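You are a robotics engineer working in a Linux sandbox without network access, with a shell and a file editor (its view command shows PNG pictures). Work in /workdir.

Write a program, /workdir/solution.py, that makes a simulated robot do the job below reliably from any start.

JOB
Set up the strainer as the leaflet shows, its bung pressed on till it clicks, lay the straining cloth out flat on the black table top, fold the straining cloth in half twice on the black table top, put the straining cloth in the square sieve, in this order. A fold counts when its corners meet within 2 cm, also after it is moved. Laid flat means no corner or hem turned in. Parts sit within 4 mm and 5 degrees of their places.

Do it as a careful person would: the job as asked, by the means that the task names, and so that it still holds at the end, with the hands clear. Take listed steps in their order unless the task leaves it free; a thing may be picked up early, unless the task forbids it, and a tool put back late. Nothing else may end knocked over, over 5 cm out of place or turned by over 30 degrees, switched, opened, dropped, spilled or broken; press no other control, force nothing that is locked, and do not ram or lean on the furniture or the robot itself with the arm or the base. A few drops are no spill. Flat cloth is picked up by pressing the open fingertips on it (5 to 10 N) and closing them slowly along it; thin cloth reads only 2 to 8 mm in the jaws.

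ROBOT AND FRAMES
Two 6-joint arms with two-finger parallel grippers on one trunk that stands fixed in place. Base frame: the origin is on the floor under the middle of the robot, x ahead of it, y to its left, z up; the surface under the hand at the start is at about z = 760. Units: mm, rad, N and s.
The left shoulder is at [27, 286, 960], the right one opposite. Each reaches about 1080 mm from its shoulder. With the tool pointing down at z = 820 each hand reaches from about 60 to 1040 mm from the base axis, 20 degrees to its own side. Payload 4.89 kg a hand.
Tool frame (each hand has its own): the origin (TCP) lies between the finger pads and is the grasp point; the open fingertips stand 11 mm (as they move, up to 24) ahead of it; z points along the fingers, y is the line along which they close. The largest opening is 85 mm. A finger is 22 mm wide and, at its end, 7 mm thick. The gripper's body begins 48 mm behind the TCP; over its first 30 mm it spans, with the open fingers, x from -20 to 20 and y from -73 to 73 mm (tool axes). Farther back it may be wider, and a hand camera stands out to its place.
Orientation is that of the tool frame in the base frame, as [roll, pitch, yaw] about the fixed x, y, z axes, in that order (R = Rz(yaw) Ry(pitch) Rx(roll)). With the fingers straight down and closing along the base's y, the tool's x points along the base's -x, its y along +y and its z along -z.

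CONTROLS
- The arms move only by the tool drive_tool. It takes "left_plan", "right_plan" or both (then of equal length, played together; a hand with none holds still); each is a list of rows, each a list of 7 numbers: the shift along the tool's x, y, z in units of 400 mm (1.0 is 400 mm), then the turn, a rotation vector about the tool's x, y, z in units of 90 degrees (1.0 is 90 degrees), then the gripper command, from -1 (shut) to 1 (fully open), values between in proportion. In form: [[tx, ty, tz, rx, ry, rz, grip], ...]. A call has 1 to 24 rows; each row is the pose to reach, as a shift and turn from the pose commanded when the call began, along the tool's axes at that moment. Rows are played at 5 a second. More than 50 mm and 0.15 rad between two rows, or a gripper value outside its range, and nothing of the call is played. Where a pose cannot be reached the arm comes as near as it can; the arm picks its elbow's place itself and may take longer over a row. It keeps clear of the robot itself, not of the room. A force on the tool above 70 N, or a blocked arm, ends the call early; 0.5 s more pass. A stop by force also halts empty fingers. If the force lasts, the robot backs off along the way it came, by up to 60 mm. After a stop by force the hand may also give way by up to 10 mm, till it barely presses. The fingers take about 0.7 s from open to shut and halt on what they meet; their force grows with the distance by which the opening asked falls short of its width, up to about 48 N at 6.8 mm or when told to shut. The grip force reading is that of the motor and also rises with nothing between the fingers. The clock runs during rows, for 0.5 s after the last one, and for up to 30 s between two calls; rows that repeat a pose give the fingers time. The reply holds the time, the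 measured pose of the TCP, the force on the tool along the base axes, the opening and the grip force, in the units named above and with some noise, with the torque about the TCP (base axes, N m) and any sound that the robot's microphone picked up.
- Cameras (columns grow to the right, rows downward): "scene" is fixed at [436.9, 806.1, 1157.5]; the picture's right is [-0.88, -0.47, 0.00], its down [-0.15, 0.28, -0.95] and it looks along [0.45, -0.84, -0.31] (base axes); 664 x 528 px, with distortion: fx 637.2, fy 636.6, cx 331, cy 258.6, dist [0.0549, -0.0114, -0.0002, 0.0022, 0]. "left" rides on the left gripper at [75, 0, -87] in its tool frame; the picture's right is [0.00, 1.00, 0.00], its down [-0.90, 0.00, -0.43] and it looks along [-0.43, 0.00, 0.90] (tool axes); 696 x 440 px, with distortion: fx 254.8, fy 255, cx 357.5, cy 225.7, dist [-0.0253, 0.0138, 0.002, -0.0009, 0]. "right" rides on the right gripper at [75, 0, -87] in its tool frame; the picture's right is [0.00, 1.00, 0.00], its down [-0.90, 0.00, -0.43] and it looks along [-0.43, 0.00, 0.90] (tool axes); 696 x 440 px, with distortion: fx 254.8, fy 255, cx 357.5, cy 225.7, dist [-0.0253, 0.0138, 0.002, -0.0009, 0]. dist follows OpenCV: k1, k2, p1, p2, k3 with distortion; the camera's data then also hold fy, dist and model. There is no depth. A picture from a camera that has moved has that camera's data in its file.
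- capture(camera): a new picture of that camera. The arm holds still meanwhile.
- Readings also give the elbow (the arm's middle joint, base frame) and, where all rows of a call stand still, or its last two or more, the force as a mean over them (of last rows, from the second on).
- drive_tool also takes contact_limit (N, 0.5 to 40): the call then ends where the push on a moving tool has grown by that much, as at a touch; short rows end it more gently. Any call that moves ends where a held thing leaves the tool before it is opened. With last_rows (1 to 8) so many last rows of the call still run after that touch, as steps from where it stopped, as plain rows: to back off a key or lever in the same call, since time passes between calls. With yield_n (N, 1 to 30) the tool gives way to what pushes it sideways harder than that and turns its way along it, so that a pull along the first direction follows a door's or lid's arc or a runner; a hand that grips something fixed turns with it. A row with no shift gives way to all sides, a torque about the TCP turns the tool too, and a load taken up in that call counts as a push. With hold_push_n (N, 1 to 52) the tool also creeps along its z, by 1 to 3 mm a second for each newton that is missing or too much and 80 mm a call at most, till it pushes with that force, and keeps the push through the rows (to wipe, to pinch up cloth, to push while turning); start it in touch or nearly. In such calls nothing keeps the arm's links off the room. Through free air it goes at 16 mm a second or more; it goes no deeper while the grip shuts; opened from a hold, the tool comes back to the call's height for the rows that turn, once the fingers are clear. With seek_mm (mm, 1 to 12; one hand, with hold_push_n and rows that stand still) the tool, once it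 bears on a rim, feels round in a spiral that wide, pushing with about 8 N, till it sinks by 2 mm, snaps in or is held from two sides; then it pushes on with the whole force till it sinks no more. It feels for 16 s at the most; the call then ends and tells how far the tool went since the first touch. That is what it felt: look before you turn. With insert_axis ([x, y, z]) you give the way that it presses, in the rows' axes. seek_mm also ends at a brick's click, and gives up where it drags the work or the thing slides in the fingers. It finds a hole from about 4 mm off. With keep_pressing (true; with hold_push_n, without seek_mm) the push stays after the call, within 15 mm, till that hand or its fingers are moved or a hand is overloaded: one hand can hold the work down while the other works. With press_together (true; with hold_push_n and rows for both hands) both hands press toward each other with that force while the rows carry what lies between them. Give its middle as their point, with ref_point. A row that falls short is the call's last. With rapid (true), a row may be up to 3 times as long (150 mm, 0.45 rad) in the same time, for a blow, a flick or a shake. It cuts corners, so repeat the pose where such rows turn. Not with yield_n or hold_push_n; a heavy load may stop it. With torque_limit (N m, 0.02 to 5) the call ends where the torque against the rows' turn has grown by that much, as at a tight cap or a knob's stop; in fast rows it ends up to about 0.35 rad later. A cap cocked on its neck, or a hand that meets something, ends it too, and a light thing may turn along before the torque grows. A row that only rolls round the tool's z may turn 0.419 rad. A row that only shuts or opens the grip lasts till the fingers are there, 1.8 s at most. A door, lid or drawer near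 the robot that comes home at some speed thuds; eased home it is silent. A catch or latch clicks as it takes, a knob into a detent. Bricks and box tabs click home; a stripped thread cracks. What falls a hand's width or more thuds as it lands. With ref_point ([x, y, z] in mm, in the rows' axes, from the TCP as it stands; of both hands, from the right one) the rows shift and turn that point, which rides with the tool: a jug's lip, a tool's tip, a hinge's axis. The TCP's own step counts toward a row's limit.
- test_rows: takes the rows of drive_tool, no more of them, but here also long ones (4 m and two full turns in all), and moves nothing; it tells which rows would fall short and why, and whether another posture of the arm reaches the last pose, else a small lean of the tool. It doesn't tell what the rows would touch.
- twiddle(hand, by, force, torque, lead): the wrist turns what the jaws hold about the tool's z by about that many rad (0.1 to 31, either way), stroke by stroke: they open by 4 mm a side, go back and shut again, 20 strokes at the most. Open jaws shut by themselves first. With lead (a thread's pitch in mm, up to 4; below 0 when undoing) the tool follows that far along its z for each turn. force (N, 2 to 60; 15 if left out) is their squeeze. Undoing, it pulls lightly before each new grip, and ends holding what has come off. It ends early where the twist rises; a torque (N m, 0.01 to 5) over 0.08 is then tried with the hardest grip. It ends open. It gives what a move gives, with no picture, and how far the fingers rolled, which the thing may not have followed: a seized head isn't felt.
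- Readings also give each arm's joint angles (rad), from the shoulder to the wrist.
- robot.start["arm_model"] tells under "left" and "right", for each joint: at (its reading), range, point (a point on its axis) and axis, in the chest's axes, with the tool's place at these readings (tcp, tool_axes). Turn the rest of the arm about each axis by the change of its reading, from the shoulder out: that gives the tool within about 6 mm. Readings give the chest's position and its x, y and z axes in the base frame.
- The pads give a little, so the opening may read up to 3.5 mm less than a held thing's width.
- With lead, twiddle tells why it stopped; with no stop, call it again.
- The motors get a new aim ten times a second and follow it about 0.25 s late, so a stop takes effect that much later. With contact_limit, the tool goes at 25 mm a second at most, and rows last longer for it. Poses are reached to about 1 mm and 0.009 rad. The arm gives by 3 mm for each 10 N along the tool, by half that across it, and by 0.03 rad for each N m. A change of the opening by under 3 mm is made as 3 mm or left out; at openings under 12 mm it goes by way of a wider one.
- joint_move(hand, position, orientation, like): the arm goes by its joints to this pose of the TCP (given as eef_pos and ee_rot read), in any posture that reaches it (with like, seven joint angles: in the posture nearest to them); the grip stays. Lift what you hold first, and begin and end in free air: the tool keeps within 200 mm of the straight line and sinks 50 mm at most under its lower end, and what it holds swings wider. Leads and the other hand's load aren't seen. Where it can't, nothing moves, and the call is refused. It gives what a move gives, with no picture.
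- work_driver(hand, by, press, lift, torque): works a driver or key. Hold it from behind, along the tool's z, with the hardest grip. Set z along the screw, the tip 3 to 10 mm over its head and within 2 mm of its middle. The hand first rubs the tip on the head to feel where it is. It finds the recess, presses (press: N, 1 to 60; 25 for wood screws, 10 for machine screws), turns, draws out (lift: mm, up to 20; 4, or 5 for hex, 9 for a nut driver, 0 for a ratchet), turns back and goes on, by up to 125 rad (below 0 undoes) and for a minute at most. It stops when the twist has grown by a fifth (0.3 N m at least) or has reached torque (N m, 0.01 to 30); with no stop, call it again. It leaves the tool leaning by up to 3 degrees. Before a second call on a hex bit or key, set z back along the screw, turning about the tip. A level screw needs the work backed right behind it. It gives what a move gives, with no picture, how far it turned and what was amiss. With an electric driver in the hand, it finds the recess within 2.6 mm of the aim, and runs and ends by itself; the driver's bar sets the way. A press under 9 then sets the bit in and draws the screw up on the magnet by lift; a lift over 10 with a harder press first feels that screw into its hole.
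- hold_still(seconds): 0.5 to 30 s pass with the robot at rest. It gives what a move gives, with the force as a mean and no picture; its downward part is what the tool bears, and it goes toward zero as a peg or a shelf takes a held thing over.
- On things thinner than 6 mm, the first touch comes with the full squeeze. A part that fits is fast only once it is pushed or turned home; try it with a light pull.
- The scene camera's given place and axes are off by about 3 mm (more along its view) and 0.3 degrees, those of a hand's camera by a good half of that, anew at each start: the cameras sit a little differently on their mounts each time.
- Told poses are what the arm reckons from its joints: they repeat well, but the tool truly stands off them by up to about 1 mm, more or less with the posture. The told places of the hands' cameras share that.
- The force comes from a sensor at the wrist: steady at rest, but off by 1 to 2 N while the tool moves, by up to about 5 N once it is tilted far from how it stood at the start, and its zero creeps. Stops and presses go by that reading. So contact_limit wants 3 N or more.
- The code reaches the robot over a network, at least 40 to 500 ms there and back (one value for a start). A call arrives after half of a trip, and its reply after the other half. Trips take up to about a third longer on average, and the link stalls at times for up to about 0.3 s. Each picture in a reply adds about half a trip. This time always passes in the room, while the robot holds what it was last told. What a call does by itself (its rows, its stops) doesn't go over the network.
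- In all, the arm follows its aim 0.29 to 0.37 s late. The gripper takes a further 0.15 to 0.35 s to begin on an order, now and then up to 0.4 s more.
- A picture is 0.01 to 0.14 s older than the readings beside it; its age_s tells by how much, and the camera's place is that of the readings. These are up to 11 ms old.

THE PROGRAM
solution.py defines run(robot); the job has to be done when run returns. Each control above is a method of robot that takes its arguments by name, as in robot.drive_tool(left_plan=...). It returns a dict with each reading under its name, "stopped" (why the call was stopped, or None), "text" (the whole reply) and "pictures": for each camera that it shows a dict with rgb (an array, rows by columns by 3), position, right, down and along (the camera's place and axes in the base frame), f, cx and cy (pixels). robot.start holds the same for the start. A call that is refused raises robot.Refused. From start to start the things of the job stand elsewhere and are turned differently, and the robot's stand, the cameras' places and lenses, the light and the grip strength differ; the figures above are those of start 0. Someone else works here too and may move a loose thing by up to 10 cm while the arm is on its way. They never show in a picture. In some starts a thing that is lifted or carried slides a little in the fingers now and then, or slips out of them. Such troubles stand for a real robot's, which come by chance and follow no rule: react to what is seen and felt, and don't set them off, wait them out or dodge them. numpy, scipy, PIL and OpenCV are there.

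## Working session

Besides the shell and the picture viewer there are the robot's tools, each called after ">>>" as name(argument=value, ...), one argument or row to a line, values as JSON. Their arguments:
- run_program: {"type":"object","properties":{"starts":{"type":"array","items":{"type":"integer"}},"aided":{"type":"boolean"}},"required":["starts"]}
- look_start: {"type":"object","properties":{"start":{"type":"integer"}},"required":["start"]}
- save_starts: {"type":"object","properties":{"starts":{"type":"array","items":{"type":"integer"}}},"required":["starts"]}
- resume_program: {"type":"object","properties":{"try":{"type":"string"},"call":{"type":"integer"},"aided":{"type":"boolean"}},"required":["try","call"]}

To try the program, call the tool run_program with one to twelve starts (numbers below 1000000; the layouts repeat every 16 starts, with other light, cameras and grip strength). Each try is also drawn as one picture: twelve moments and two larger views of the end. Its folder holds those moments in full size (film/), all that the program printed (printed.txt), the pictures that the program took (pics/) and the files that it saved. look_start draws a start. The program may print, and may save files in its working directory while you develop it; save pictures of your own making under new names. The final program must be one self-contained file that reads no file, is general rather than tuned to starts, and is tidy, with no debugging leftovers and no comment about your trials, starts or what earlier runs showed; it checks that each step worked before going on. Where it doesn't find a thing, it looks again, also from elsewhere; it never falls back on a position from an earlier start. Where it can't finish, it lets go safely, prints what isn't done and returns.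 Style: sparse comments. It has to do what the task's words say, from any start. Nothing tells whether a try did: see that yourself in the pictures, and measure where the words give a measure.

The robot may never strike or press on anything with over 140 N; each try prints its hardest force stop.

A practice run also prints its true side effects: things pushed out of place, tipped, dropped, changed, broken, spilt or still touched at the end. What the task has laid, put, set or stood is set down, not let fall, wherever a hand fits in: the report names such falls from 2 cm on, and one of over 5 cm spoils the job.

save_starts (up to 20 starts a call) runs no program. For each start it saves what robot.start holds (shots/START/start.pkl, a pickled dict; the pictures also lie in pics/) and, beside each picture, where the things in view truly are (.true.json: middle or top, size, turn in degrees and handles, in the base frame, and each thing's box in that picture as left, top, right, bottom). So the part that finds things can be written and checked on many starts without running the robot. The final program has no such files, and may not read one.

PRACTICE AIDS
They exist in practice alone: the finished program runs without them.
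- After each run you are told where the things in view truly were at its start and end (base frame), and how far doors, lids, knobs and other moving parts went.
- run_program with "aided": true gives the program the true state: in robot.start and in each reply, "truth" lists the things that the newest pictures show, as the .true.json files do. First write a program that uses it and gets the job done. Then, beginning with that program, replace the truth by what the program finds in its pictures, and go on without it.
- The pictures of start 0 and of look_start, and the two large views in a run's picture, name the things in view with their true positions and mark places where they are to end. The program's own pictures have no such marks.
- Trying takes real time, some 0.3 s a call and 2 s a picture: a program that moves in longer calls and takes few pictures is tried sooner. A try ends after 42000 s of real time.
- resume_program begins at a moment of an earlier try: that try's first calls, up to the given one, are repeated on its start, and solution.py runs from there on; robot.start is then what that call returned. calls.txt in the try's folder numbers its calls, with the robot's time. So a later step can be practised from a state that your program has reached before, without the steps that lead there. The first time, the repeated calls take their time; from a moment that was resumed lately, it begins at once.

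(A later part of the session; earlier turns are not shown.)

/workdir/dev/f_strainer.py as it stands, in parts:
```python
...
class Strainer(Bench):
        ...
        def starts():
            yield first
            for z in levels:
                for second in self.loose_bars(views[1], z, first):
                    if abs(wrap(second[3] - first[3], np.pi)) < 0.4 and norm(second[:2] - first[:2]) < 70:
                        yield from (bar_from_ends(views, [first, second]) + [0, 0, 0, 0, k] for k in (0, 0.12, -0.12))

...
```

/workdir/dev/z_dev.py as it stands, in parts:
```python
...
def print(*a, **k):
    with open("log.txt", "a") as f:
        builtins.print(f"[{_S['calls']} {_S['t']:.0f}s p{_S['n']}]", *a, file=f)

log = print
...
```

```bash
cd /workdir; cat dev/a_head.py dev/e_arms.py dev/d_table.py
```

```text
"""Sets up the strainer, then spreads the straining cloth, folds it twice and puts it in the sieve."""
import itertools
from contextlib import suppress
from dataclasses import dataclass

import cv2
import numpy as np
from scipy import ndimage
from scipy.optimize import least_squares
from scipy.spatial.transform import Rotation

TABLE, TABLE_DEPTH = 760.0, 800.0
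HANDS = ("left", "right")
OTHER = {"left": "right", "right": "left"}
UP = np.array([0.0, 0.0, 1.0])
ARM_GAP = 30.0
CAMERA_AT = np.array([75.0, 0.0, -87.0])
CAMERA_AXES = np.array([[0.0, 1.0, 0.0], [-0.9026, 0.0, -0.4305], [-0.4305, 0.0, 0.9026]])

PAN_SIDE, PAN_HEIGHT = 221.0, 60.0
NOTCHES, NOTCH_WIDTH, NOTCH_FLOOR = (-70.0, 0.0, 70.0), 13.4, 38.0
NIPPLE_TOP = 19.0
BAR_LENGTH, BAR_WIDTH, BAR_HEIGHT, HEAD_LENGTH, HEAD_WIDTH = 241.0, 11.0, 10.5, 8.0, 20.0
SIEVE_SIDE, SIEVE_HEIGHT, SIEVE_WALL, SIEVE_BITE = 208.0, 36.0, 4.0, 20.0
CLOTH_SIDE, CLOTH_HEAP, CLOTH_ROUNDS = 312.0, 75.0, 45
BUNG_SIZE, BUNG_SEAT = 24.0, 18.5
BOARD_HEIGHT, RAIL_HEIGHT = 8.0, 16.0
BAR_ON_RAILS = TABLE + RAIL_HEIGHT + BAR_HEIGHT / 2


class GiveUp(Exception):
    """The job can't go on."""


class Mishap(Exception):
    """A step went wrong; it may be tried again after a new look."""


class PanMoved(Mishap):
    pass


class Slipped(Mishap):
    pass


# ---------------------------------------------------------------- geometry

def wrap(a, period=2 * np.pi):
    return (a + period / 2) % period - period / 2


def unit(v):
    return np.asarray(v, float) / max(np.linalg.norm(v), 1e-9)


def norm(v):
    return float(np.linalg.norm(v))


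def bearing(v):
    return float(np.arctan2(v[1], v[0]))


def toward(a):
    return np.array([np.cos(a), np.sin(a), 0.0])


def at(xy, z):
    return np.array([xy[0], xy[1], z], float)


def turn(rotvec):
    return Rotation.from_rotvec(rotvec).as_matrix()


def down(heading=0.0, lean=0.0, roll=0.0):
    """Fingers down with the camera behind them as seen along the heading.

    lean points the fingers along the heading, roll points them to its left."""
    return turn(UP * heading) @ turn([roll, 0, 0]) @ turn([0, -lean, 0]) @ np.diag([-1.0, 1.0, -1.0])


def heading_of(R):
    return bearing(R[:, 1]) - np.pi / 2


def tip_length(opening):
    return float(np.interp(opening, [0, 20, 40, 60, 85], [24.2, 24.2, 22.7, 19.0, 11.0]))


def square(centre, yaw, side, other=None):
    half = np.array([[1, 1], [-1, 1], [-1, -1], [1, -1]]) * [side / 2, (other or side) / 2]
    return np.asarray(centre, float)[:2] + half @ turn(UP * yaw)[:2, :2].T


def box_corners(x, y, z):
    return np.array([[a, b, c] for a in x for b in y for c in z], float)


# ---------------------------------------------------------------- the arms

def gripper_points(opening):
    """Points on the skin of the gripper and its camera, in the tool's frame."""
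    w, tip = opening / 2, tip_length(opening)
    layers = [(tip, 11, w, w + 7), (tip - 22, 12, w, w + 14), (tip - 44, 16, w, w + 26), (tip - 62, 20, 0, max(w + 31, 52))]
    points = [[x, s * y, z] for z, half, inner, outer in layers for s in (-1, 1)
              for x in (-half, 0, half) for y in np.linspace(inner, outer, 3)]
    ring = np.array([toward(a) for a in np.arange(12) * np.pi / 6])
    camera = box_corners((50, 75, 98), (-24, 0, 24), (-72, -115))
    return np.vstack([points, ring * 44 - UP * 75, ring * 46 - UP * 140, ring * 62 - UP * 200, camera])


class Arms:
    def __init__(self, robot, table):
        self.robot, self.table = robot, table
        self.now = robot.start
        self.asked = {h: 85.0 if self.width(h) > 83 else self.width(h) for h in HANDS}
        self.mount = {h: np.zeros(6) for h in HANDS}
        self.load = {h: np.zeros((0, 3)) for h in HANDS}
        self.sounds = ""
        chest = np.array(robot.start["chest position"], float)
        self.base = {h: chest + robot.start["arm_model"][h]["point"][0] for h in HANDS}

    def pos(self, hand):
        return np.array(self.now[hand + "_eef_pos"], float)

    def rot(self, hand):
        return Rotation.from_euler("xyz", self.now[hand + "_ee_rot"]).as_matrix()

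    def width(self, hand):
        return self.now[hand + "_gripper_width"]

    def holds(self, hand):
        squeezes = self.asked[hand] == 0 or self.now[hand + "_grasp_force"] > 8
        return squeezes and self.width(hand) > self.asked[hand] + 0.4

    def tip(self, hand):
        return self.pos(hand) + self.rot(hand)[:, 2] * tip_length(self.width(hand))

    def force(self, hand):
        return np.array(self.now[hand + "_ft_force"], float)

    def torque(self, hand):
        return np.array(self.now[hand + "_wrist_torque"], float)

    def look(self, camera):
        pic = self.robot.capture(camera=camera)["pictures"][camera]
        return View(pic, self.width(camera), self.mount[camera]) if camera in HANDS else View(pic)

    def rest(self, seconds=0.5):
        self.now = self.robot.hold_still(seconds=seconds)

    def azimuth(self, hand, p, R):
        """The direction of the arm's plane."""
        wrist = p - 242 * R[:, 2] - self.base[hand]
        aside = np.arcsin(min(133 / max(norm(wrist[:2]), 1), 1))
        return bearing(wrist) + (aside if hand == "left" else -aside)

    def slack(self, hand, p, R):
        """How many mm, roughly, the pose lies within the arm's reach; below 0 if outside."""
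        wrist = p - 242 * R[:, 2] - self.base[hand]
        azimuth = self.azimuth(hand, p, R)
        out, across = toward(azimuth), toward(azimuth + np.pi / 2)
        elbow_side = wrist - 100 * unit(np.cross(R[:, 2], across))
        span = np.hypot(elbow_side @ out, elbow_side[2])
        twist = abs(wrap(heading_of(R) - azimuth))
        return min(803 - span, span - 200, 400 * (2.9 - twist))

    def balls(self, hand, p, R):
        """The hand, wrist and forearm as balls: x, y, z and radius."""
        azimuth = self.azimuth(hand, p, R)
        out, across = toward(azimuth), toward(azimuth + np.pi / 2)
        wrist = p - 242 * R[:, 2]
        link = wrist - 104 * unit(np.cross(R[:, 2], across))
        cuff = link + across * (135 if hand == "left" else -135)
        reach = cuff - self.base[hand]
        rise = np.arctan2(reach[2], reach @ out) + np.arccos(min((norm(reach) ** 2 + 26961) / (850 * norm(reach)), 1))
        elbow = self.base[hand] + 425 * (out * np.cos(rise) + UP * np.sin(rise))
        camera = p + R @ CAMERA_AT
        parts = [(p + R @ [0, 22, 0], p + R @ [0, -22, 0], 14), (p + R @ [0, 48, -55], p + R @ [0, -48, -55], 26),
                 (camera, camera, 24), (p - 95 * R[:, 2], wrist - 20 * R[:, 2], 43),
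                 (wrist, link, 45), (link, cuff, 45), (cuff, elbow, 46)]
        return np.vstack([np.linspace(np.r_[a, r], np.r_[b, r], int(norm(b - a) / 25) + 2) for a, b, r in parts])

    def gap(self, poses):
        """The least distance between the arms; a hand without a pose stays where it is."""
        a, b = (self.balls(h, *poses.get(h, (self.pos(h), self.rot(h)))[:2]) for h in HANDS)
        return float((np.linalg.norm(a[:, None, :3] - b[:, :3], axis=2) - a[:, None, 3] - b[:, 3]).min())

    def least_gap(self, paths):
        return min(self.gap(dict(zip(paths, poses))) for poses in zip(*paths.values()))

    def clearance(self, p, R, points, heights):
        world = p + points @ R.T
        return float((world[:, 2] - self.table.grid.value(heights, world, TABLE)).min())

    def plans(self, paths):
        plans = {}
        for hand, path in paths.items():
            p0, R0, rotvec, rows = self.pos(hand), self.rot(hand), np.zeros(3), []
            for p, R, opening in path:
                short = Rotation.from_matrix(R0.T @ R).as_rotvec()
                rotvec = min((short, short - 2 * np.pi * unit(short)), key=lambda v, last=rotvec: norm(v - last))
                rows.append(np.r_[R0.T @ (p - p0) / 400, rotvec / (np.pi / 2), np.clip(opening / 42.5 - 1, -1, 1)].tolist())
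            plans[hand + "_plan"] = rows
        return plans

    def reaches(self, ways):
        """Whether the hands can go through these waypoints together."""
        paths = self.rows(ways, 40.0, 0.16)
        if self.least_gap(paths) < min(ARM_GAP - 6, self.gap({}) - 1):
            return False
        count = max(len(path) for path in paths.values())
        picks = np.unique(np.linspace(0, count - 1, 24).round().astype(int))
        try:
            reply = self.robot.test_rows(**self.plans({h: [path[k] for k in picks] for h, path in paths.items()}))
        except self.robot.Refused:
            return False
        return "fall short" not in reply["text"]

    def play(self, paths, **options):
        """Runs lists of (position, rotation, opening). True if a touch ended them."""
        count = max(len(path) for path in paths.values())
        for first in range(0, count, 24):
            part = {hand: [path[min(k, len(path) - 1)] for k in range(first, min(first + 24, count))]
                    for hand, path in paths.items()}
            plans = self.plans(part)
            self.asked.update({hand: rows[-1][2] for hand, rows in part.items()})
            try:
                self.now = self.robot.drive_tool(**plans, **options)
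            except self.robot.Refused as refusal:
                self.rest()
                raise Mishap(f"a move was refused: {refusal}")
            self.sounds += " ".join(line for line in self.now["text"].splitlines() if line.startswith("heard"))
            why = self.now["stopped"]
            if why and ("as much as was asked" in why or "seek_mm" in options):
                return True
            if why:
                raise (Slipped if "left the tool" in why else Mishap)(why)
            for hand, path in paths.items():
                goal = path[min(first + 24, len(path)) - 1][0]
                if any(key.startswith(hand + " hand out of reach") for key in self.now) and norm(self.pos(hand) - goal) > 10:
                    raise Mishap(f"the {hand} hand can't get there")
        return False

    def rows(self, ways, step, angle=0.13):
        """Even rows through each hand's waypoints (position, rotation, opening); None keeps a value."""
        paths = {hand: [] for hand in ways}
        last = {hand: (self.pos(hand), self.rot(hand), self.asked[hand]) for hand in ways}
        for stage in zip(*ways.values()):
            legs, count = {}, 1
            for hand, way in zip(ways, stage):
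                p0, R0, _ = last[hand]
                way = (*way, None, None)[:3]
                p, R, opening = (old if new is None else new for old, new in zip(last[hand], way))
                p = np.asarray(p, float)
                a0, a1 = self.azimuth(hand, p0, R0), self.azimuth(hand, p, R)
                swing = wrap(heading_of(R) - a1) - wrap(heading_of(R0) - a0) + wrap(a1 - a0)
                tilt = Rotation.from_matrix(R0.T @ turn(-UP * swing) @ R).as_rotvec()
                legs[hand], last[hand] = (p0, R0, p, swing, tilt, opening), (p, R, opening)
                count = max(count, norm(p - p0) / step, np.hypot(swing, norm(tilt)) / angle)
            count = int(np.ceil(count))
            for hand, (p0, R0, p, swing, tilt, opening) in legs.items():
                paths[hand] += [(p0 + (p - p0) * f, turn(UP * swing * f) @ R0 @ turn(tilt * f), opening)
                                for f in np.arange(1, count + 1) / count]
        return paths

    def move_all(self, ways, step=44.0, **options):
        return self.play(self.rows(ways, step), **options)

    def move(self, hand, p=None, R=None, opening=None, step=44.0, **options):
        return self.move_all({hand: [(p, R, opening)]}, step, **options)

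    def settle(self, hand, p, R):
        for _ in range(3):
            if norm(self.pos(hand) - p) < 0.45 and Rotation.from_matrix(R.T @ self.rot(hand)).magnitude() < 0.0025:
                return
            self.move(hand, p, R)

    def jaws(self, hand, opening):
        self.play({hand: [(self.pos(hand), self.rot(hand), opening)] * 3})

    def route(self, hand, p, R, opening=None, margin=18.0):
        """Waypoints up, across at the least height that clears everything, and down."""
        p0, R0 = self.pos(hand), self.rot(hand)
        opening = self.asked[hand] if opening is None else opening
        points = np.vstack([gripper_points(max(opening, self.width(hand))), self.load[hand]])
        heights = self.table.heights(margin=12)
        level = self.rows({hand: [(at(p, p0[2]), R)]}, 20.0)[hand]
        z = p0[2] + margin - min(self.clearance(q, Q, points, heights) for q, Q, _ in level + [(p0, R0, 0)])
        if z <= min(p0[2], p[2]):
            return [(p0, R0), (p, R, opening), (p,)]
        return [(at(p0, max(z, p0[2])), R0), (at(p, max(z, p[2])), R, opening), (p,)]

    def travel(self, hand, p, R, opening=None, step=44.0):
        self.give_way(OTHER[hand], p)
        self.move_all({hand: self.route(hand, p, R, opening)}, step)
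        if norm(self.pos(hand) - p) > 4:
            self.move(hand, p, R, step=step)
        if norm(self.pos(hand) - p) > 8:
            raise Mishap(f"the {hand} hand doesn't get to its place")

    def home(self, hand):
        return at(self.base[hand] + [380, 40 if hand == "left" else -40, 0], TABLE + 270), down()

    def park(self, hand):
        if norm(self.pos(hand) - self.home(hand)[0]) > 20:
            self.move_all({hand: self.route(hand, *self.home(hand), margin=40)})

    def give_way(self, hand, p):
        """Parks an idle hand that is near where the other one is going."""
        side = 1 if hand == "left" else -1
        inner = min(side * self.pos(hand)[1], side * self.base[hand][1])
        if not self.holds(hand) and inner - max(side * p[1], side * self.pos(OTHER[hand])[1]) < 330:
            self.park(hand)

    def eye_pose(self, hand, target, heading, height, ahead, lean=0.0):
        """A pose with the camera so far over and behind the target, or as near to that as is safe."""
        heights, points = self.table.heights(margin=12), gripper_points(85)
        inward = unit(at(self.base[hand] - target, 0))
        for back in np.arange(0, 260, 15.0):
            R = down(heading, lean)
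            p = target + UP * height - toward(heading) * ahead + inward * back - R @ CAMERA_AT
            if self.slack(hand, p, R) > 0 and self.clearance(p, R, points, heights) > 25:
                return p, R
        return None

    def inspect(self, hand, target, heading, height, ahead, opening=85.0):
        for change in (0, 0.5, -0.5, 1.0, -1.0, np.pi):
            pose = self.eye_pose(hand, np.asarray(target, float)[:3], heading + change, height, ahead)
            if pose is not None:
                self.travel(hand, *pose, opening)
                return self.look(hand)
        raise Mishap(f"the {hand} hand can't look there")


# ---------------------------------------------------------------- the table

class Table:
    """What stands where on the table, as a map of heights."""

    def __init__(self):
        self.grid = Grid((150, -800), (1250, 850), 3.0)
        self.top = np.zeros(self.grid.shape, bool)
        self.edge, self.things = 0.0, {}
        self.leaflet = np.zeros(self.grid.shape)

    def mark(self, name, corners, height):
        self.things[name] = self.grid.polygon(corners), height

    def heights(self, without=(), margin=0.0):
        out = self.leaflet.copy()
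        for name, (mask, height) in self.things.items():
            if name not in without:
                out = np.maximum(out, mask * height)
        if margin:
            out = cv2.dilate(out, disc(np.ceil(margin / self.grid.step)))
        return TABLE + out

    def bare(self, without=()):
        return self.top & (self.heights(without) <= TABLE)

    def room(self, without=()):
        """The distance from each cell to the nearest thing or edge."""
        return ndimage.distance_transform_edt(np.pad(self.bare(without), 1))[1:-1, 1:-1] * self.grid.step

    def zone(self, view, without=()):
        """The pixels in which only the table top, the cloth or the things named can show."""
        rows, cols = np.indices(view.grey.shape)
        px = np.dstack([cols, rows])[::2, ::2].astype(float)
        heights = self.heights(("cloth", *without), 6.0)
        ok = self.grid.value(morph(self.top, cv2.MORPH_ERODE, 1), view.on_plane(px, TABLE))
        for z in TABLE + np.array([0.5, 20, 40, 60, 84]):
            ok &= self.grid.value(heights, view.on_plane(px, z), 0) < z
        return cv2.resize(ok.astype(np.uint8), view.grey.shape[::-1], interpolation=cv2.INTER_NEAREST) > 0

    def find_top(self, views):
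        """The top ends toward the robot where the floor begins to show."""
        grid = self.grid
        floor = []
        for v in views:
            c = cv2.GaussianBlur(v.colour, (0, 0), 1.0)
            floor.append(((c[..., 0] - c[..., 2]) / (c.mean(2) + 10) > 0.17) & (v.tint(0) < 0.25))
        shows = np.zeros(grid.shape, bool)
        for v, mask in zip(views, floor):
            shows |= common_mask([v], [mask], grid, TABLE)
        shows = morph(shows, cv2.MORPH_OPEN, 2)
        x, y = grid.xy[:, 0, 0], grid.xy[0, :, 1]
        middle = np.abs(y - 50) < 400
        rows = np.flatnonzero((shows[:, middle].mean(1) > 0.3) & (x < 560))
        if not len(rows):
            return False
        band = np.abs(x - x[rows[-1]]) < 40
        ends = [(y[j], x[np.flatnonzero(shows[:, j] & band)[-1]]) for j in np.flatnonzero(middle)
                if (shows[:, j] & band).any()]
        ends = np.array(ends)
        line = least_squares(lambda k: k[0] + k[1] * ends[:, 0] - ends[:, 1], [x[rows[-1]], 0], loss="cauchy", f_scale=3).x
        self.top = grid.xy[..., 0] > line[0] + line[1] * grid.xy[..., 1] + 4
        self.top &= grid.xy[..., 0] < line[0] + TABLE_DEPTH
        self.edge = line[0]
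        return True

    def trim_top(self):
        """Sideways, only the stretch that things stand on is known to be table."""
        y = self.grid.xy[..., 1]
        taken = y[self.things["board"][0] | self.things["pan"][0]]
        self.top &= (y > taken.min()) & (y < taken.max() + 15)

    def find_board(self, views):
        grid = self.grid
        masks = [np.maximum(v.tint(2), v.tint(1)) > 0.1 for v in views]
        plane = grid.plane(TABLE + BOARD_HEIGHT)
        votes = sum((v.sample(v.tint(2), plane) > 0.12) * v.sees(plane) * 1.0 for v in views)
        blue = (votes > 0) & common_mask(views, [morph(m, cv2.MORPH_CLOSE, 8) for m in masks], grid, plane[0, 0, 2], 1)
        blue = morph(morph(blue & (grid.xy[..., 0] > grid.xy[self.top][:, 0].min()), cv2.MORPH_OPEN, 2), cv2.MORPH_CLOSE, 6)
        found = blobs(blue, 25000 / grid.step ** 2)
        if not found:
            return False
        self.mark("board", cv2.boxPoints(cv2.minAreaRect(grid.xy[found[0]].astype(np.float32))), RAIL_HEIGHT)
        return True

    def find_leaflet(self, views):
        """The leaflet's foot is the long straight step from the dark table to white paper."""
        grid = self.grid
        plane = grid.plane(TABLE + 2)
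        total, count = np.zeros(grid.shape, np.float32), np.zeros(grid.shape, np.float32)
        for v in views:
            level = np.log(v.sample(whiteness(v), plane) + 20)
            seen = morph(v.sees(plane), cv2.MORPH_ERODE, 3)
            total += np.clip(np.roll(level, -2, 0) - np.roll(level, 2, 0), 0, 0.7) * seen
            count += seen
        step = total / np.maximum(count, 1) * (grid.xy[..., 0] < grid.xy[self.top][:, 0].max() - 60)
        step *= grid.xy[..., 0] > 560
        best = (0.3, None, 0.0)
        for yaw in np.radians(np.arange(-20, 21, 1.0)):
            kernel = np.zeros((151, 151), np.float32)
            ends = 75 + np.outer([-1, 1], toward(yaw + np.pi / 2)[:2]) * 210 / grid.step
            cv2.line(kernel, *(tuple(int(round(16 * c)) for c in e[::-1]) for e in ends), 1.0, 1, shift=4)
            score = cv2.filter2D(step.astype(np.float32), -1, kernel / kernel.sum()) * (np.abs(grid.xy[..., 1] - 70) < 280)
            cell = np.unravel_index(np.argmax(score), grid.shape)
            if score[cell] > best[0]:
                best = score[cell], grid.place(cell), yaw
        if best[1] is None:
            return False
        behind, aside = np.moveaxis((grid.xy - best[1]) @ turn(UP * best[2])[:2, :2], -1, 0)
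        self.leaflet = np.clip(behind * 2.0 + 12, 0, 270) * ((behind > -4) & (np.abs(aside) < 222))
        return True

    def cloth_in(self, views):
        """The cloth's footprint on the map, or None."""
        masks = [cloth_mask(v, self.zone(v)) for v in views]
        found = blobs(morph(common_mask(views, masks, self.grid, TABLE + 4, 1), cv2.MORPH_OPEN, 1), 8000 / self.grid.step ** 2)
        return found[0] if found else None
```

```bash
cd /workdir; nproc; free -g; for s in 44 47; do echo == $s; awk '/ASSEMBLED/{f=1} f' runs/059_start$s/log.txt | grep -v "would fall\|stops so far\|^  File\|^    \|^$\|>> " | awk '/truth/{t=$0; next} /quad/{print t} {print}' | sed -e 's/quad \[\[.*\]\] /Q /' -e 's/ [0-9]*s p/ p/' -e "s/[(),']//g" | cut -c1-150 | head -${N:-75}; done
```

```text
2
               total        used        free      shared  buff/cache   available
Mem:               3           0           3           0           0           3
Swap:              0           0           0
== 44
[165 p49] ASSEMBLED
[168 p51]    truth [[692 30 761] [756 -39 761] [773 38 816] [611 144 761]] 833.0 0.23 [ 94  96 201 139]
[168 p51] Q [137. 210.  70. 180.] [1. 2. 2. 3.] 41.3 0.241 0.0
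[168 p51] corners [[658 19] 0.0 [674 -32] 0.1 [767 -42] 0.02 [798 11] 0.0 [672 173] 0.33 [608 144] 0.61] 0.01664243717717306 117.04756664846005
[168 p51] ACT hem 1
[169 p51] plan [0] [left array[637. 134.] 0.0 right array[702.  27.] 0.0]
[174 p51] pinched [left 1.9 right 0.0]
[177 p51] the cloth: the fingers didnt get hold of the cloth
[184 p53]    truth [[672 16 761] [770 -39 761] [753 39 804] [629 162 765]] 816.0 0.25 [112  90 178 152]
[184 p53] Q [113. 251.  62. 213.] [12.  9.  1.  1.] 46.6 0.258 0.0
[184 p53] corners [[639 4] 0.11 [684 -50] 0.03 [759 -51] 0.01 [780 -37] 0.03 [688 184] 0.55 [628 160] 0.22] 0.01739241118366162 204.19241100567314
[184 p53] ACT hem 1
[185 p53] plan [0] [left array[678. 157.] 0.0 right array[770.  30.] 0.0]
[190 p53] pinched [left 1.9 right 1.9]
[193 p53] span 231.78436745329122
[194 p54] lay [673. 103.] [1. 0.] 1 0
[205 p56]    truth [[451 142 761] [588 1 765] [532 92 764] [656 198 760]] 786.0 0.49 [196 106 163 212]
[205 p56] Q [115. 281. 272. 234.] [ 4.  2. 12.  3.] 19.3 0.511 0.0
[205 p56] corners [[448 141] 1.24 [556 -62] 0.07 [670 -50] 0.5 [712 190] 0.01 [689 228] 0.71] 0.32751839027254875 224.85243577758666
[205 p56] ACT pair 2
[206 p56] plan [0] [left array[477. 140.] 0.0 right array[673. 209.] 0.0]
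[211 p56] pinched [left 1.7 right 2.4]
[214 p56] span 244.02980532476641
[215 p57] lay [673. 103.] [1. 0.] 1 0
[226 p59]    truth [[689 242 761] [390 156 761] [567 117 762] [637 -26 772]] 794.0 0.59 [311 181 159 273]
[226 p59] Q [246. 300. 326. 148.] [ 3.  5. 13.  1.] 16.2 0.607 0.0
[226 p59] corners [[452 18] 0.03 [639 -40] 0.0 [688 -48] 0.0 [702 221] 0.01 [684 242] 0.07 [388 156] 0.8] 0.10760210303195113 283.9833138924398
[226 p59] ACT pair 2
[227 p59] plan [0] [left array[666. 220.] 0.0 right array[417. 151.] 0.0]
[232 p59] pinched [left 1.9 right 1.7]
[235 p59] span 236.6315552564783
[236 p60] lay [377. 103.] [-1.  0.] 1 0
[247 p62]    truth [[337 259 761] [356 -45 761] [646 -27 761] [602 253 761]] 779.0 0.9 [304 290 283 265]
[247 p62] Q [298. 300. 284. 307.] [5. 3. 9. 7.] 8.8 0.921 0.0
[247 p62] ACT smooth
[248 p62] plan [0] [right array[369. -15.] 0.0 left array[598. 246.] 0.0]
[254 p62] plan [0] [right array[622.  -6.] 0.0 left array[358. 245.] 0.0]
[262 p64]    truth [[317 254 761] [342 -55 761] [654 -30 761] [612 266 761]] 768.0 0.98 [310 313 298 295]
[262 p64] Q [317. 314. 315. 315.] [ 4.  3. 12.  5.] 12.4 1.012 0.0
[262 p64] ACT smooth
[263 p64] plan [0] [right array[358. -30.] 0.0 left array[608. 257.] 0.0]
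[269 p64] plan [0] [right array[629. -11.] 0.0 left array[339. 239.] 0.0]
[277 p66]    truth [[315 255 761] [343 -54 761] [657 -30 761] [613 265 761]] 767.0 0.98 [310 314 298 298]
[277 p66] Q [319. 316. 318. 315.] [ 3.  3. 13.  5.] 12.3 1.014 0.0
[277 p66] corners [[342 -53] 2.06 [654 -32] 0.25 [629 265] 0.01 [608 283] 0.02 [313 255] 0.82] 1.8604376595327214 305.2886738702916
[277 p66] ACT pair 2
[278 p66] plan [0] [right array[353. -27.] 0.0 left array[331. 234.] 0.0]
[283 p66] pinched [right 1.7 left 1.7]
[286 p66] span 240.37733860558922
[287 p67] lay [377. 103.] [-1.  0.] 1 0
[297 p69]    truth [[352 269 764] [356 -38 761] [667 -44 761] [640 250 761]] 774.0 0.95 [307 311 295 288]
[297 p69] Q [314. 310. 305. 307.] [ 2.  2. 11.  3.] 11.6 0.981 0.0
[297 p69] ACT smooth
[298 p69] plan [0] [right array[376. -12.] 0.0 left array[635. 242.] 0.0]
[304 p69] plan [0] [right array[644. -23.] 0.0 left array[375. 251.] 0.0]
[312 p71]    truth [[348 270 768] [352 -43 761] [667 -45 761] [644 254 761]] 768.0 0.98 [313 315 299 296]
[312 p71] Q [318. 315. 319. 314.] [ 2.  3. 12.  2.] 12.4 1.013 0.0
[312 p71] ACT smooth
[313 p71] plan [0] [right array[372. -18.] 0.0 left array[640. 246.] 0.0]
[319 p71] plan [0] [right array[645. -24.] 0.0 left array[367. 251.] 0.0]
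[327 p73]    truth [[350 267 763] [355 -44 761] [670 -47 761] [644 251 761]] 769.0 0.98 [311 315 299 294]
[327 p73] Q [317. 315. 315. 312.] [ 1.  3. 12.  3.] 12.4 1.005 0.0
[327 p73] corners [[353 -42] 2.22 [668 -48] 0.94 [660 252] 0.01 [638 270] 0.0 [346 268] 1.16] 2.7866413157549608 307.342816099777
[327 p73] ACT pair 2
[328 p73] plan [0] [right array[368. -17.] 0.0 left array[364. 243.] 0.0]
[333 p73] pinched [right 1.9 left 1.9]
[336 p73] span 251.3280723074775
[337 p74] lay [377. 103.] [-1.  0.] 1 0
[347 p76]    truth [[362 258 766] [355 -55 761] [653 -62 761] [629 234 761]] 775.0 0.92 [313 298 296 268]
[347 p76] Q [303. 312. 285. 313.] [ 3.  2. 11.  1.] 11.4 0.951 0.0
[347 p76] ACT smooth
[348 p76] plan [0] [right array[372. -30.] 0.0 left array[624. 226.] 0.0]
[354 p76] plan [0] [right array[631. -40.] 0.0 left array[382. 236.] 0.0]
[362 p78]    truth [[342 254 764] [346 -59 761] [661 -62 761] [637 236 761]] 767.0 0.98 [313 315 298 295]
[362 p78] Q [316. 313. 314. 317.] [ 3.  3. 12.  1.] 13.3 1.021 0.0
== 47
[138 p42] ASSEMBLED
[141 p44]    truth [[641 51 761] [699 -25 760] [730 62 802] [581 173 761]] 823.0 0.21 [ 95 101 190 135]
[141 p44] Q [133. 257.  47. 176.] [ 2. 12.  1.  1.] 38.3 0.218 0.0
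[141 p44] corners [[580 170] 0.37 [623 41] 0.0 [637 -16] 0.11 [681 -19] 0.0 [704 -29] 0.01 [748 -19] 0.08 [759 33] 0.0 [621 193] 0.25] 0.0178283236021
[141 p44] ACT hem 1
[142 p44] plan [0] [left array[618. 164.] 0.0 right array[726.  50.] 0.0]
[147 p44] pinched [left 1.9 right 3.0]
[150 p44] span 192.71290031211973
[151 p45] lay [523. 133.] [1. 0.] 1 0
[162 p47]    truth [[297 51 761] [446 3 761] [436 157 766] [471 265 761]] 790.0 0.44 [156 154 113 275]
[162 p47] Q [125. 237. 136. 277.] [2. 1. 2. 1.] 82.5 0.464 0.0
[162 p47] corners [[295 49] 0.94 [401 -34] 0.07 [509 -19] 0.05 [546 200] 0.0 [527 234] 0.01 [467 263] 0.61] 0.3671663911963421 179.0988037139694
[162 p47] ACT pair 2
[163 p47] plan [0] [right array[324.  60.] 0.0 left array[475. 233.] 0.0]
[168 p47] pinched [right 1.5 left 1.9]
[170 p47] span 236.87951527921274
[171 p48] lay [239. 133.] [-1.  0.] 1 0
[175 p48] the cloth: the left hand cant get there
[189 p52]    truth [[312 39 764] [519 4 761] [562 307 765] [319 341 761]] 789.0 0.72 [209 306 245 302]
[189 p52] Q [212. 311. 233. 301.] [1. 3. 2. 5.] 14.8 0.716 0.0633147113594041
[189 p52] corners [[310 39] 0.58 [520 3] 1.53 [317 336] 0.39] 0.28943871397865184 257.28680290877486
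[189 p52] ACT pair 2
[190 p52] plan [0] [right array[330.  63.] 0.0 left array[336. 308.] 0.0]
[195 p52] pinched [right 1.9 left 1.9]
[197 p52] span 220.76954982933017
[198 p53] lay [239. 133.] [-1.  0.] 1 0
[202 p53] the cloth: the left hand cant get there
[216 p57]    truth [[304 46 761] [489 -3 761] [559 298 763] [323 326 761]] 788.0 0.69 [191 309 237 280]
[216 p57] Q [190. 310. 235. 285.] [3. 3. 4. 4.] 17.6 0.694 0.05182341650671785
[216 p57] corners [[299 46] 0.21 [490 -5] 0.1 [361 333] 0.0 [318 317] 0.27] 0.038804647752470334 261.0051043568165
[216 p57] ACT pair 2
[217 p57] plan [0] [right array[330.  68.] 0.0 left array[338. 290.] 0.0]
[222 p57] pinched [right 3.0 left 1.9]
[224 p57] span 200.09836217614972
[225 p58] lay [239. 133.] [-1.  0.] 1 0
[229 p58] the cloth: the left hand cant get there
[240 p60]    truth [[312 59 761] [385 25 761] [523 299 766] [316 322 761]] 795.0 0.51 [ 80 306 208 263]
[240 p60] Q [ 99. 310. 173. 289.] [1. 2. 3. 0.] 43.3 0.51 0.0
[240 p60] corners [[294 67] 1.64 [385 22] 11.24 [525 298] 1.09 [361 347] 0.12 [311 316] 0.01 [299 260] 0.0] 12.691700698761002 302.79817134764403
[240 p60] ACT pair 2
[241 p60] plan [0] [right array[382.  58.] 0.0 left array[495. 275.] 0.0]
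[246 p60] pinched [right 1.9 left 1.9]
[248 p60] span 220.93467841320575
[249 p61] lay [523. 133.] [1. 0.] 1 0
[260 p63]    truth [[237 0 761] [539 -22 761] [542 292 762] [232 280 763]] 776.0 0.93 [302 314 310 280]
[260 p63] Q [308. 312. 313. 291.] [0. 7. 4. 1.] 13.0 0.951 0.0064516129032258064
[260 p63] ACT smooth
[261 p63] plan [0] [right array[260.  10.] 0.0 left array[519. 269.] 0.0]
[267 p63] plan [0] [right array[522.   2.] 0.0 left array[252. 257.] 0.0]
[275 p65]    truth [[233 -2 761] [538 -20 761] [543 292 763] [229 281 763]] 772.0 0.94 [305 312 314 283]
[275 p65] Q [313. 310. 318. 298.] [1. 6. 5. 2.] 11.6 0.96 0.016051364365971106
[275 p65] ACT smooth
[276 p65] plan [0] [right array[254.   5.] 0.0 left array[521. 269.] 0.0]
[282 p65] plan [0] [right array[521.   3.] 0.0 left array[249. 259.] 0.0]
[290 p67]    truth [[232 -2 761] [539 -22 761] [542 291 764] [228 280 764]] 772.0 0.94 [307 313 314 282]
[290 p67] Q [314. 310. 320. 297.] [2. 6. 4. 2.] 10.4 0.962 0.0064
[290 p67] corners [[230 -18] 0.64 [537 -22] 1.03 [540 289] 0.87 [226 280] 1.02] 1.0121912665326274 285.2775701048945
[290 p67] ACT pair 2
[291 p67] plan [0] [right array[530.   5.] 0.0 left array[530. 265.] 0.0]
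[296 p67] pinched [right 1.5 left 1.9]
[298 p67] span 236.2384178807247
[299 p68] lay [523. 133.] [1. 0.] 1 0
[310 p70]    truth [[227 -26 761] [534 -19 761] [539 296 762] [223 287 761]] 768.0 1.0 [307 315 316 313]
[310 p70] Q [312. 314. 317. 310.] [1. 5. 3. 4.] 5.8 1.013 0.0
[310 p70] ACT fold 1
[311 p70] plan [0] [right array[381.   0.] 0.0 left array[379. 268.] 0.0]
[316 p70] pinched [right 1.9 left 1.9]
[318 p70] span 270.53095840552413
[319 p71] the cloth: no room to lay the cloth down
[330 p73]    truth [[418 66 761] [452 68 761] [456 382 761] [400 376 761]] 785.0 0.43 [ 34 314  56 310]
[330 p73] Q [129. 318. 151. 321.] [2. 2. 6. 6.] 13.1 0.435 0.0
[330 p73] corners [[370 61] 0.91 [495 64] 0.61 [501 380] 0.26 [354 378] 0.13] 0.21453657649350039 307.47501221022003
[330 p73] ACT pair 2
[331 p73] plan [0] [right array[479.  94.] 0.0 left array[481. 350.] 0.0]
[336 p73] pinched [right 1.9 left 2.2]
```

View /workdir/runs/059_start44/film.png

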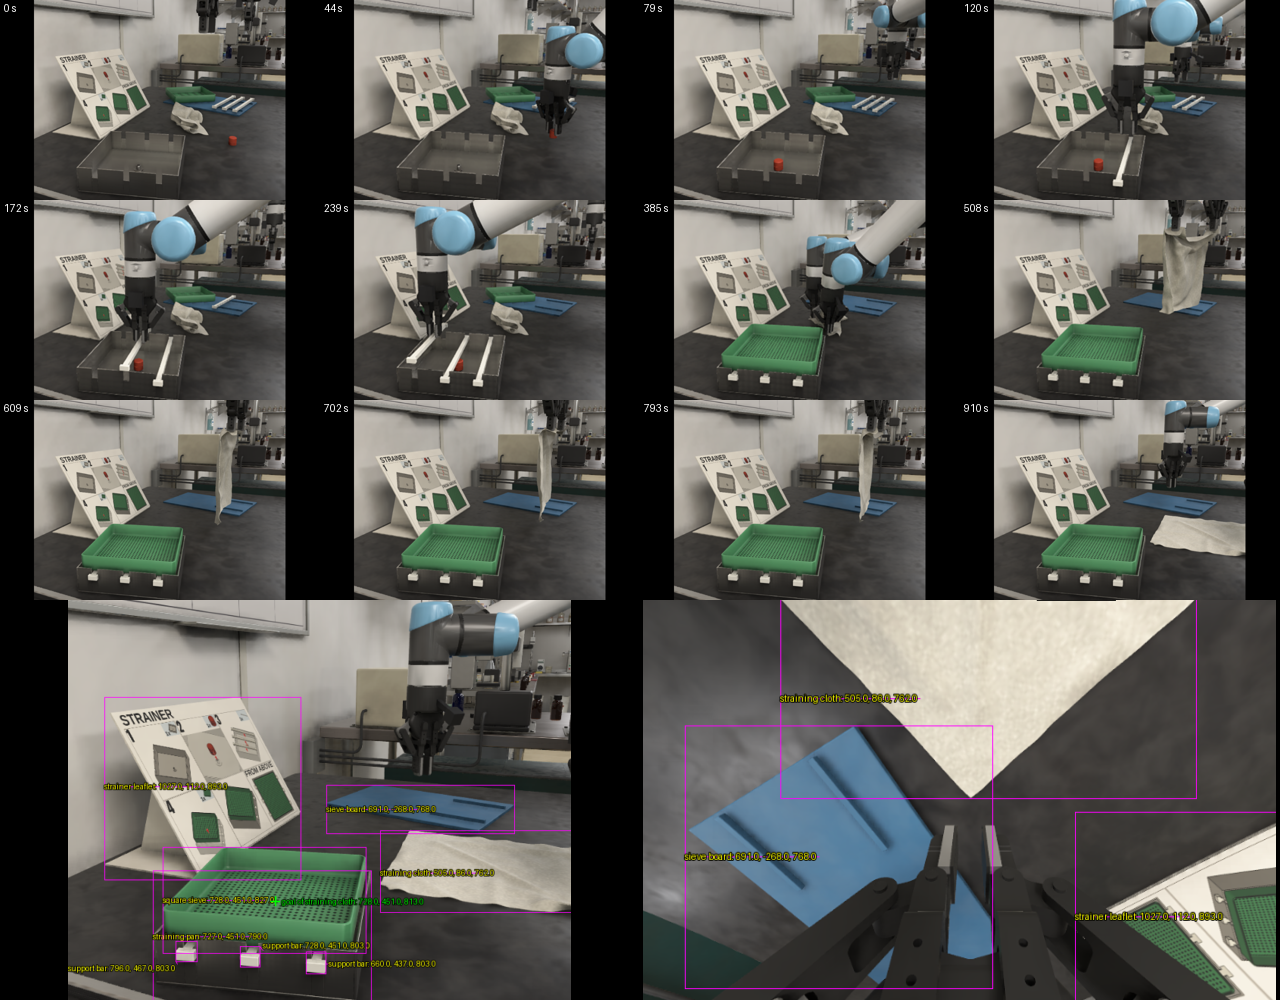

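```bash
cd /workdir; cat > dev/lg2 <<'E'
#!/usr/bin/env python3
# lg2 run starts... : one line per cloth round
import sys,re,glob
run=sys.argv[1]
for s in sys.argv[2:]:
    L=open(f'/workdir/runs/{run}_start{s}/log.txt').read().split('\n');print('==',s);out='';tr='';on=False
    for l in L:
        if 'ASSEMBLED' in l: on=True
        if not on: continue
        m=re.match(r'\[(\d+) (\d+)s p(\d+)\] (.*)',l)
        if not m:
            if 'Error' in l: out+=' !'+l[:80]
            continue
        c,t,p,x=m.groups();x=x.strip()
        nums=lambda z:[float(v) for v in re.findall(r'-?\d+\.?\d*(?:e-?\d+)?',z)]
        if x.startswith('truth'):
            n=nums(x);tr=' '.join(f'{int(n[3*i])},{int(n[3*i+1])}'+('^' if n[3*i+2]>772 else '') for i in range(4))+f' o{n[13]}'
        elif x.startswith('quad'):
            print(out);n=nums(x);out=f'{c} p{p} {tr} a{n[17]:.2f}'+(' cut' if n[18]>0 else '')
            if n[17]>.85 or n[16]<12: out+=' S'+'/'.join(str(int(v)) for v in n[8:12])+f' b{max(n[12:16]):.0f} s{n[16]:.0f}'
            tr=''
        elif x.startswith('ACT'): out+=' |'+re.sub(r' \d$','',x[4:]) if 'fold' not in x else ' |'+x[4:]
        elif x.startswith('plan') and 'smooth' not in out:
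            h=re.findall(r"'(\w)\w+', array\(\[ *(-?\d+)\., *(-?\d+)\.\]",x);k=re.match(r'plan \[(\d*)',x).group(1)
            out+=(f' #{k}' if k!='0' else '')+' '+' '.join(f'{a}{b},{c}' for a,b,c in h)
        elif x.startswith('pinched'): out+=' w'+'/'.join(f'{v:.1f}' for v in nums(x))
        elif x.startswith('span'): out+=f' sp{nums(x)[0]:.0f}'
        elif x.startswith('lay'):
            n=nums(x);out+=f' {"away" if n[2]>0 else "tow"}@{int(n[0])},{int(n[1])}'+(f'x{n[4]}/{n[5]}' if (n[4],n[5])!=(1,0) else '')
        elif x.startswith(('corners','>>','ASSEM')): pass
        else: out+=' !'+x.replace('the cloth: ','')[:int(90)]
    print(out)
E
chmod +x dev/lg2; dev/lg2 059 32 37 46
```

```text
== 32

201 p61 677,-97 776,-85 750,-33^ 559,-22 o0.22 a0.22 |bulge r706,-123 l586,-16 w4.0/1.6 sp215 tow@416,1
220 p64 414,-74 651,-165 663,147 381,121 o0.81 a0.83 |pair r643,-138 l650,118 w1.3/1.6 sp238 away@724,1
240 p67 446,-86 706,-93 741,173 436,153 o0.92 a0.94 S309/282/312/270 b8 s31 |pair r702,-117 l728,145 w2.4/1.6 sp242 away@724,1
260 p70 463,-120 725,-105 737,168 433,120 o0.9 a0.92 S289/305/311/276 b8 s15 |smooth !plan [0] [('right', array([ 485., -131.]), 0.0), ('left', array([716., 142.]), 0.0)] !plan [0] [('right', array([ 728., -118.]), 0.0), ('left', array([454.,  99.]), 0.0)]
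275 p72 468,-119 740,-102 738,170 429,130 o0.93 a0.94 S313/298/316/285 b17 s19 |pair l714,150 r454,117 w1.6/1.3 !the cloth isn't in the fingers
300 p74 686,-126 657,-17^ 540,214 580,-73 o0.39 a0.39 |bulge l547,188 r574,7 w1.9/1.9 sp175 tow@416,1
319 p77 593,-163 543,0 406,115 418,-136 o0.51 a0.52 |pair r576,-137 l524,63 w0.0/1.6 !the fingers didn't get hold of the cloth
335 p79 602,-158 553,-7 414,127 418,-137 o0.53 a0.53 |pair r416,-135 l429,82 w0.0/1.6 !the fingers didn't get hold of the cloth
351 p81 607,-159 554,-5^ 407,134 417,-123 o0.55 a0.56 |pair r416,-130 l428,88 w2.4/1.6 sp203 tow@416,1
371 p84 670,-108 505,37 375,121 371,-111 o0.65 a0.66 |pair r400,-108 l642,-101 w1.9/1.6 sp235 away@724,1
393 p87 741,150 433,130 451,-168 742,-158 o0.95 a0.97 S297/314/307/300 b5 s14 |smooth !plan [0] [('right', array([ 470., -146.]), 0.0), ('left', array([719., 129.]), 0.0)] !plan [0] [('right', array([ 722., -139.]), 0.0), ('left', array([458., 108.]), 0.0)]
408 p89 743,150 429,137 444,-170 750,-163 o0.99 a1.01 S311/317/315/309 b5 s4 |fold 1 r596,-147 l587,122 w1.6/1.9 sp270 !no room to lay the cloth down
428 p92 587,211 558,214 524,-86 590,-89 o0.43 a0.43 |pair r507,-59 l533,181 w1.9/1.9 sp221 tow@416,1
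447 p95 555,60 447,158 445,-127 583,-117 o0.62 a0.62 |pair r413,-125 l416,135 w1.6/0.3 !the fingers didn't get hold of the cloth
463 p97 560,63 452,153 444,-135 583,-117 o0.62 a0.64 |pair r413,-120 l422,134 w2.4/1.6 sp223 tow@416,1
483 p100 565,41 404,131 443,-157 490,-118 o0.56 a0.57 |pair r411,-139 l405,118 w1.6/1.9 sp224 tow@416,1 !Stopped: no success with the cloth. Not done: spread the cloth, fold it twice and put it i
== 37

250 p73 754,-77 856,-104 773,38 611,-46 o0.34 a0.35 |pair r633,-29 l782,59 w1.7/1.7 sp192 tow@413,10
270 p76 709,-77 616,216 411,122 398,-105 o0.78 a0.79 |pair r689,-54 l615,187 w1.7/1.7 sp253 away@703,7
290 p79 728,-150 722,138 431,158 414,-140 o0.95 a0.97 S318/298/295/304 b7 s15 |smooth !plan [0] [('right', array([ 436., -118.]), 0.0), ('left', array([697., 121.]), 0.0)] !plan [0] [('right', array([ 708., -132.]), 0.0), ('left', array([449., 141.]), 0.0)]
305 p81 730,-137 733,168 432,166 414,-134 o0.97 a0.99 S319/305/313/309 b6 s9 |fold 1 r572,-117 l583,146 w2.5/1.7 sp267 !no room to lay the cloth down
325 p84 571,-115 585,172 509,153 562,-118 o0.34 a0.34 |pair r578,-89 l598,148 w1.1/2.0 sp246 away@703,7
345 p87 615,-117 669,140 488,134^ 513,-160 o0.68 a0.71 |pair r523,-135 l499,112 w1.7/1.7 sp223 tow@413,10
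364 p90 664,-144 603,79 380,155 390,-140 o0.84 a0.85 S274/249/298/302 b7 s41 |pair r404,-115 l393,134 w2.0/1.7 sp221 tow@413,10
384 p93 682,-139 608,71 396,161 386,-148 o0.86 a0.88 S297/234/292/319 b6 s41 |pair r401,-126 l411,137 w1.7/1.7 !the cloth isn't in the fingers !while setting the cloth down: stopped in row 16 (right hand): the held thing left the tool
404 p95 496,280 481,295 573,317 531,260^ o0.21 a0.21 |bulge l503,368 r531,264 w3.1/2.5 sp216 away@703,7
425 p98 632,99 546,120 474,-62 686,-79 o0.54 a0.55 |pair r489,-39 l529,149 w1.7/2.0 sp160 tow@413,10
444 p101 633,83 464,66 389,-123 639,-66 o0.64 a0.65 |pair r412,-107 l646,-49 w1.7/3.9 sp246 away@703,7
466 p104 464,182 421,-119 715,-160 750,134 o0.93 a0.96 S297/306/307/303 b8 s10 |smooth !plan [0] [('right', array([443., -97.]), 0.0), ('left', array([737., 113.]), 0.0)] !plan [0] [('right', array([ 691., -144.]), 0.0), ('left', array([479., 158.]), 0.0)]
481 p106 460,185 419,-123 726,-166 760,136 o0.97 a1.00 S314/315/316/310 b9 s8 |fold 1 r572,-125 l609,141 w2.0/2.0 sp272 !no room to lay the cloth down
501 p109 551,182 502,-111 563,-120 541,161 o0.3 a0.31 |pair l535,157 r477,-84 w2.0/2.0 sp247 tow@413,10
520 p112 493,146 445,-138 431,-61 514,178 o0.42 a0.42 |pair r514,-80 l528,152 w2.0/1.7 sp234 away@703,7
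540 p115 450,80 577,-128 632,-100 705,153 o0.73 a0.75 |pair l708,135 r476,74 w2.0/0.0 !the fingers didn't get hold of the cloth !Stopped: no success with the cloth. Not done: spread the cloth, fold it twice and put it i
== 46

221 p63 798,-100 885,-118 905,-25 662,-38 o0.32 a0.33 |pair l689,-29 r892,-23 w1.6/2.0 sp247 away@703,-35
243 p66 422,80 488,-226 754,-175 729,116 o0.88 a0.90 S269/286/315/313 b4 s9 |pair r497,-199 l440,55 w1.6/2.0 sp235 tow@416,-35
262 p69 399,128 400,-184 704,-182 705,120 o0.96 a0.99 S308/303/310/310 b4 s8 |smooth !plan [0] [('right', array([ 421., -160.]), 0.0), ('left', array([684.,  95.]), 0.0)] !plan [0] [('right', array([ 683., -163.]), 0.0), ('left', array([420., 105.]), 0.0)]
277 p71 394,128 392,-187 706,-186 708,126 o1.0 a1.02 S316/316/319/315 b5 s5 |fold 1 r551,-168 l552,104 w2.0/1.6 sp271 !no room to lay the cloth down
297 p74 520,107 533,-196 541,-198 551,93 o0.28 a0.29 S97/313/79/314 b6 s6 |pair r499,-181 l487,78 w2.3/1.6 sp223 tow@416,-35
316 p77 388,124 451,-168 459,-188 464,119 o0.48 a0.49 S141/319/161/299 b4 s6 |pair r411,-154 l396,95 w2.0/2.9 sp223 tow@416,-35
336 p80 393,112 446,-179 453,-210 526,74 o0.45 a0.45 |pair r411,-174 l418,80 w1.6/2.0 sp223 tow@416,-35
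356 p83 478,112^ 450,-167 476,-217 545,69 o0.41 a0.41 |pair r410,-159 l437,93 w2.0/2.0 sp208 tow@416,-35
376 p86 425,113 422,-189 484,-209 512,85 o0.39 a0.40 |hem r420,-165 l429,-1 w3.2/2.0 sp162 tow@416,-35
396 p89 435,135 408,-127 445,-139 426,94 o0.32 a0.32 |pair r508,-118 l456,109 w1.2/2.0 sp222 away@703,-35
416 p92 580,146 528,-135^ 615,-191 633,122 o0.56 a0.58 |pair r693,-173 l728,95 w2.0/1.6 sp256 away@703,-35
436 p95 549,133 531,-161^ 635,-209 609,102 o0.59 a0.60 |pair r706,-175 l702,80 w2.0/1.2 sp255 away@703,-35
456 p98 564,144 531,-144^ 617,-215 544,86 o0.53 a0.54 |pair r622,-190 l564,61 w1.2/1.6 sp372 tow@416,-35
476 p101 502,194 449,-6 401,-215 497,-39 o0.42 a0.41 |hem l485,167 r369,120 w2.0/0.0 !the fingers didn't get hold of the cloth
492 p103 494,209 449,1 403,-211 499,-31 o0.43 a0.42 |bulge l485,179 r483,-41 w2.0/2.0 sp241 away@703,-35
512 p106 717,108 463,-47^ 565,-305 605,-147 o0.73 a0.75 |pair l698,85 r480,-48 w1.6/2.0 sp216 tow@416,-35 !Stopped: no success with the cloth. Not done: spread the cloth, fold it twice and put it i
```

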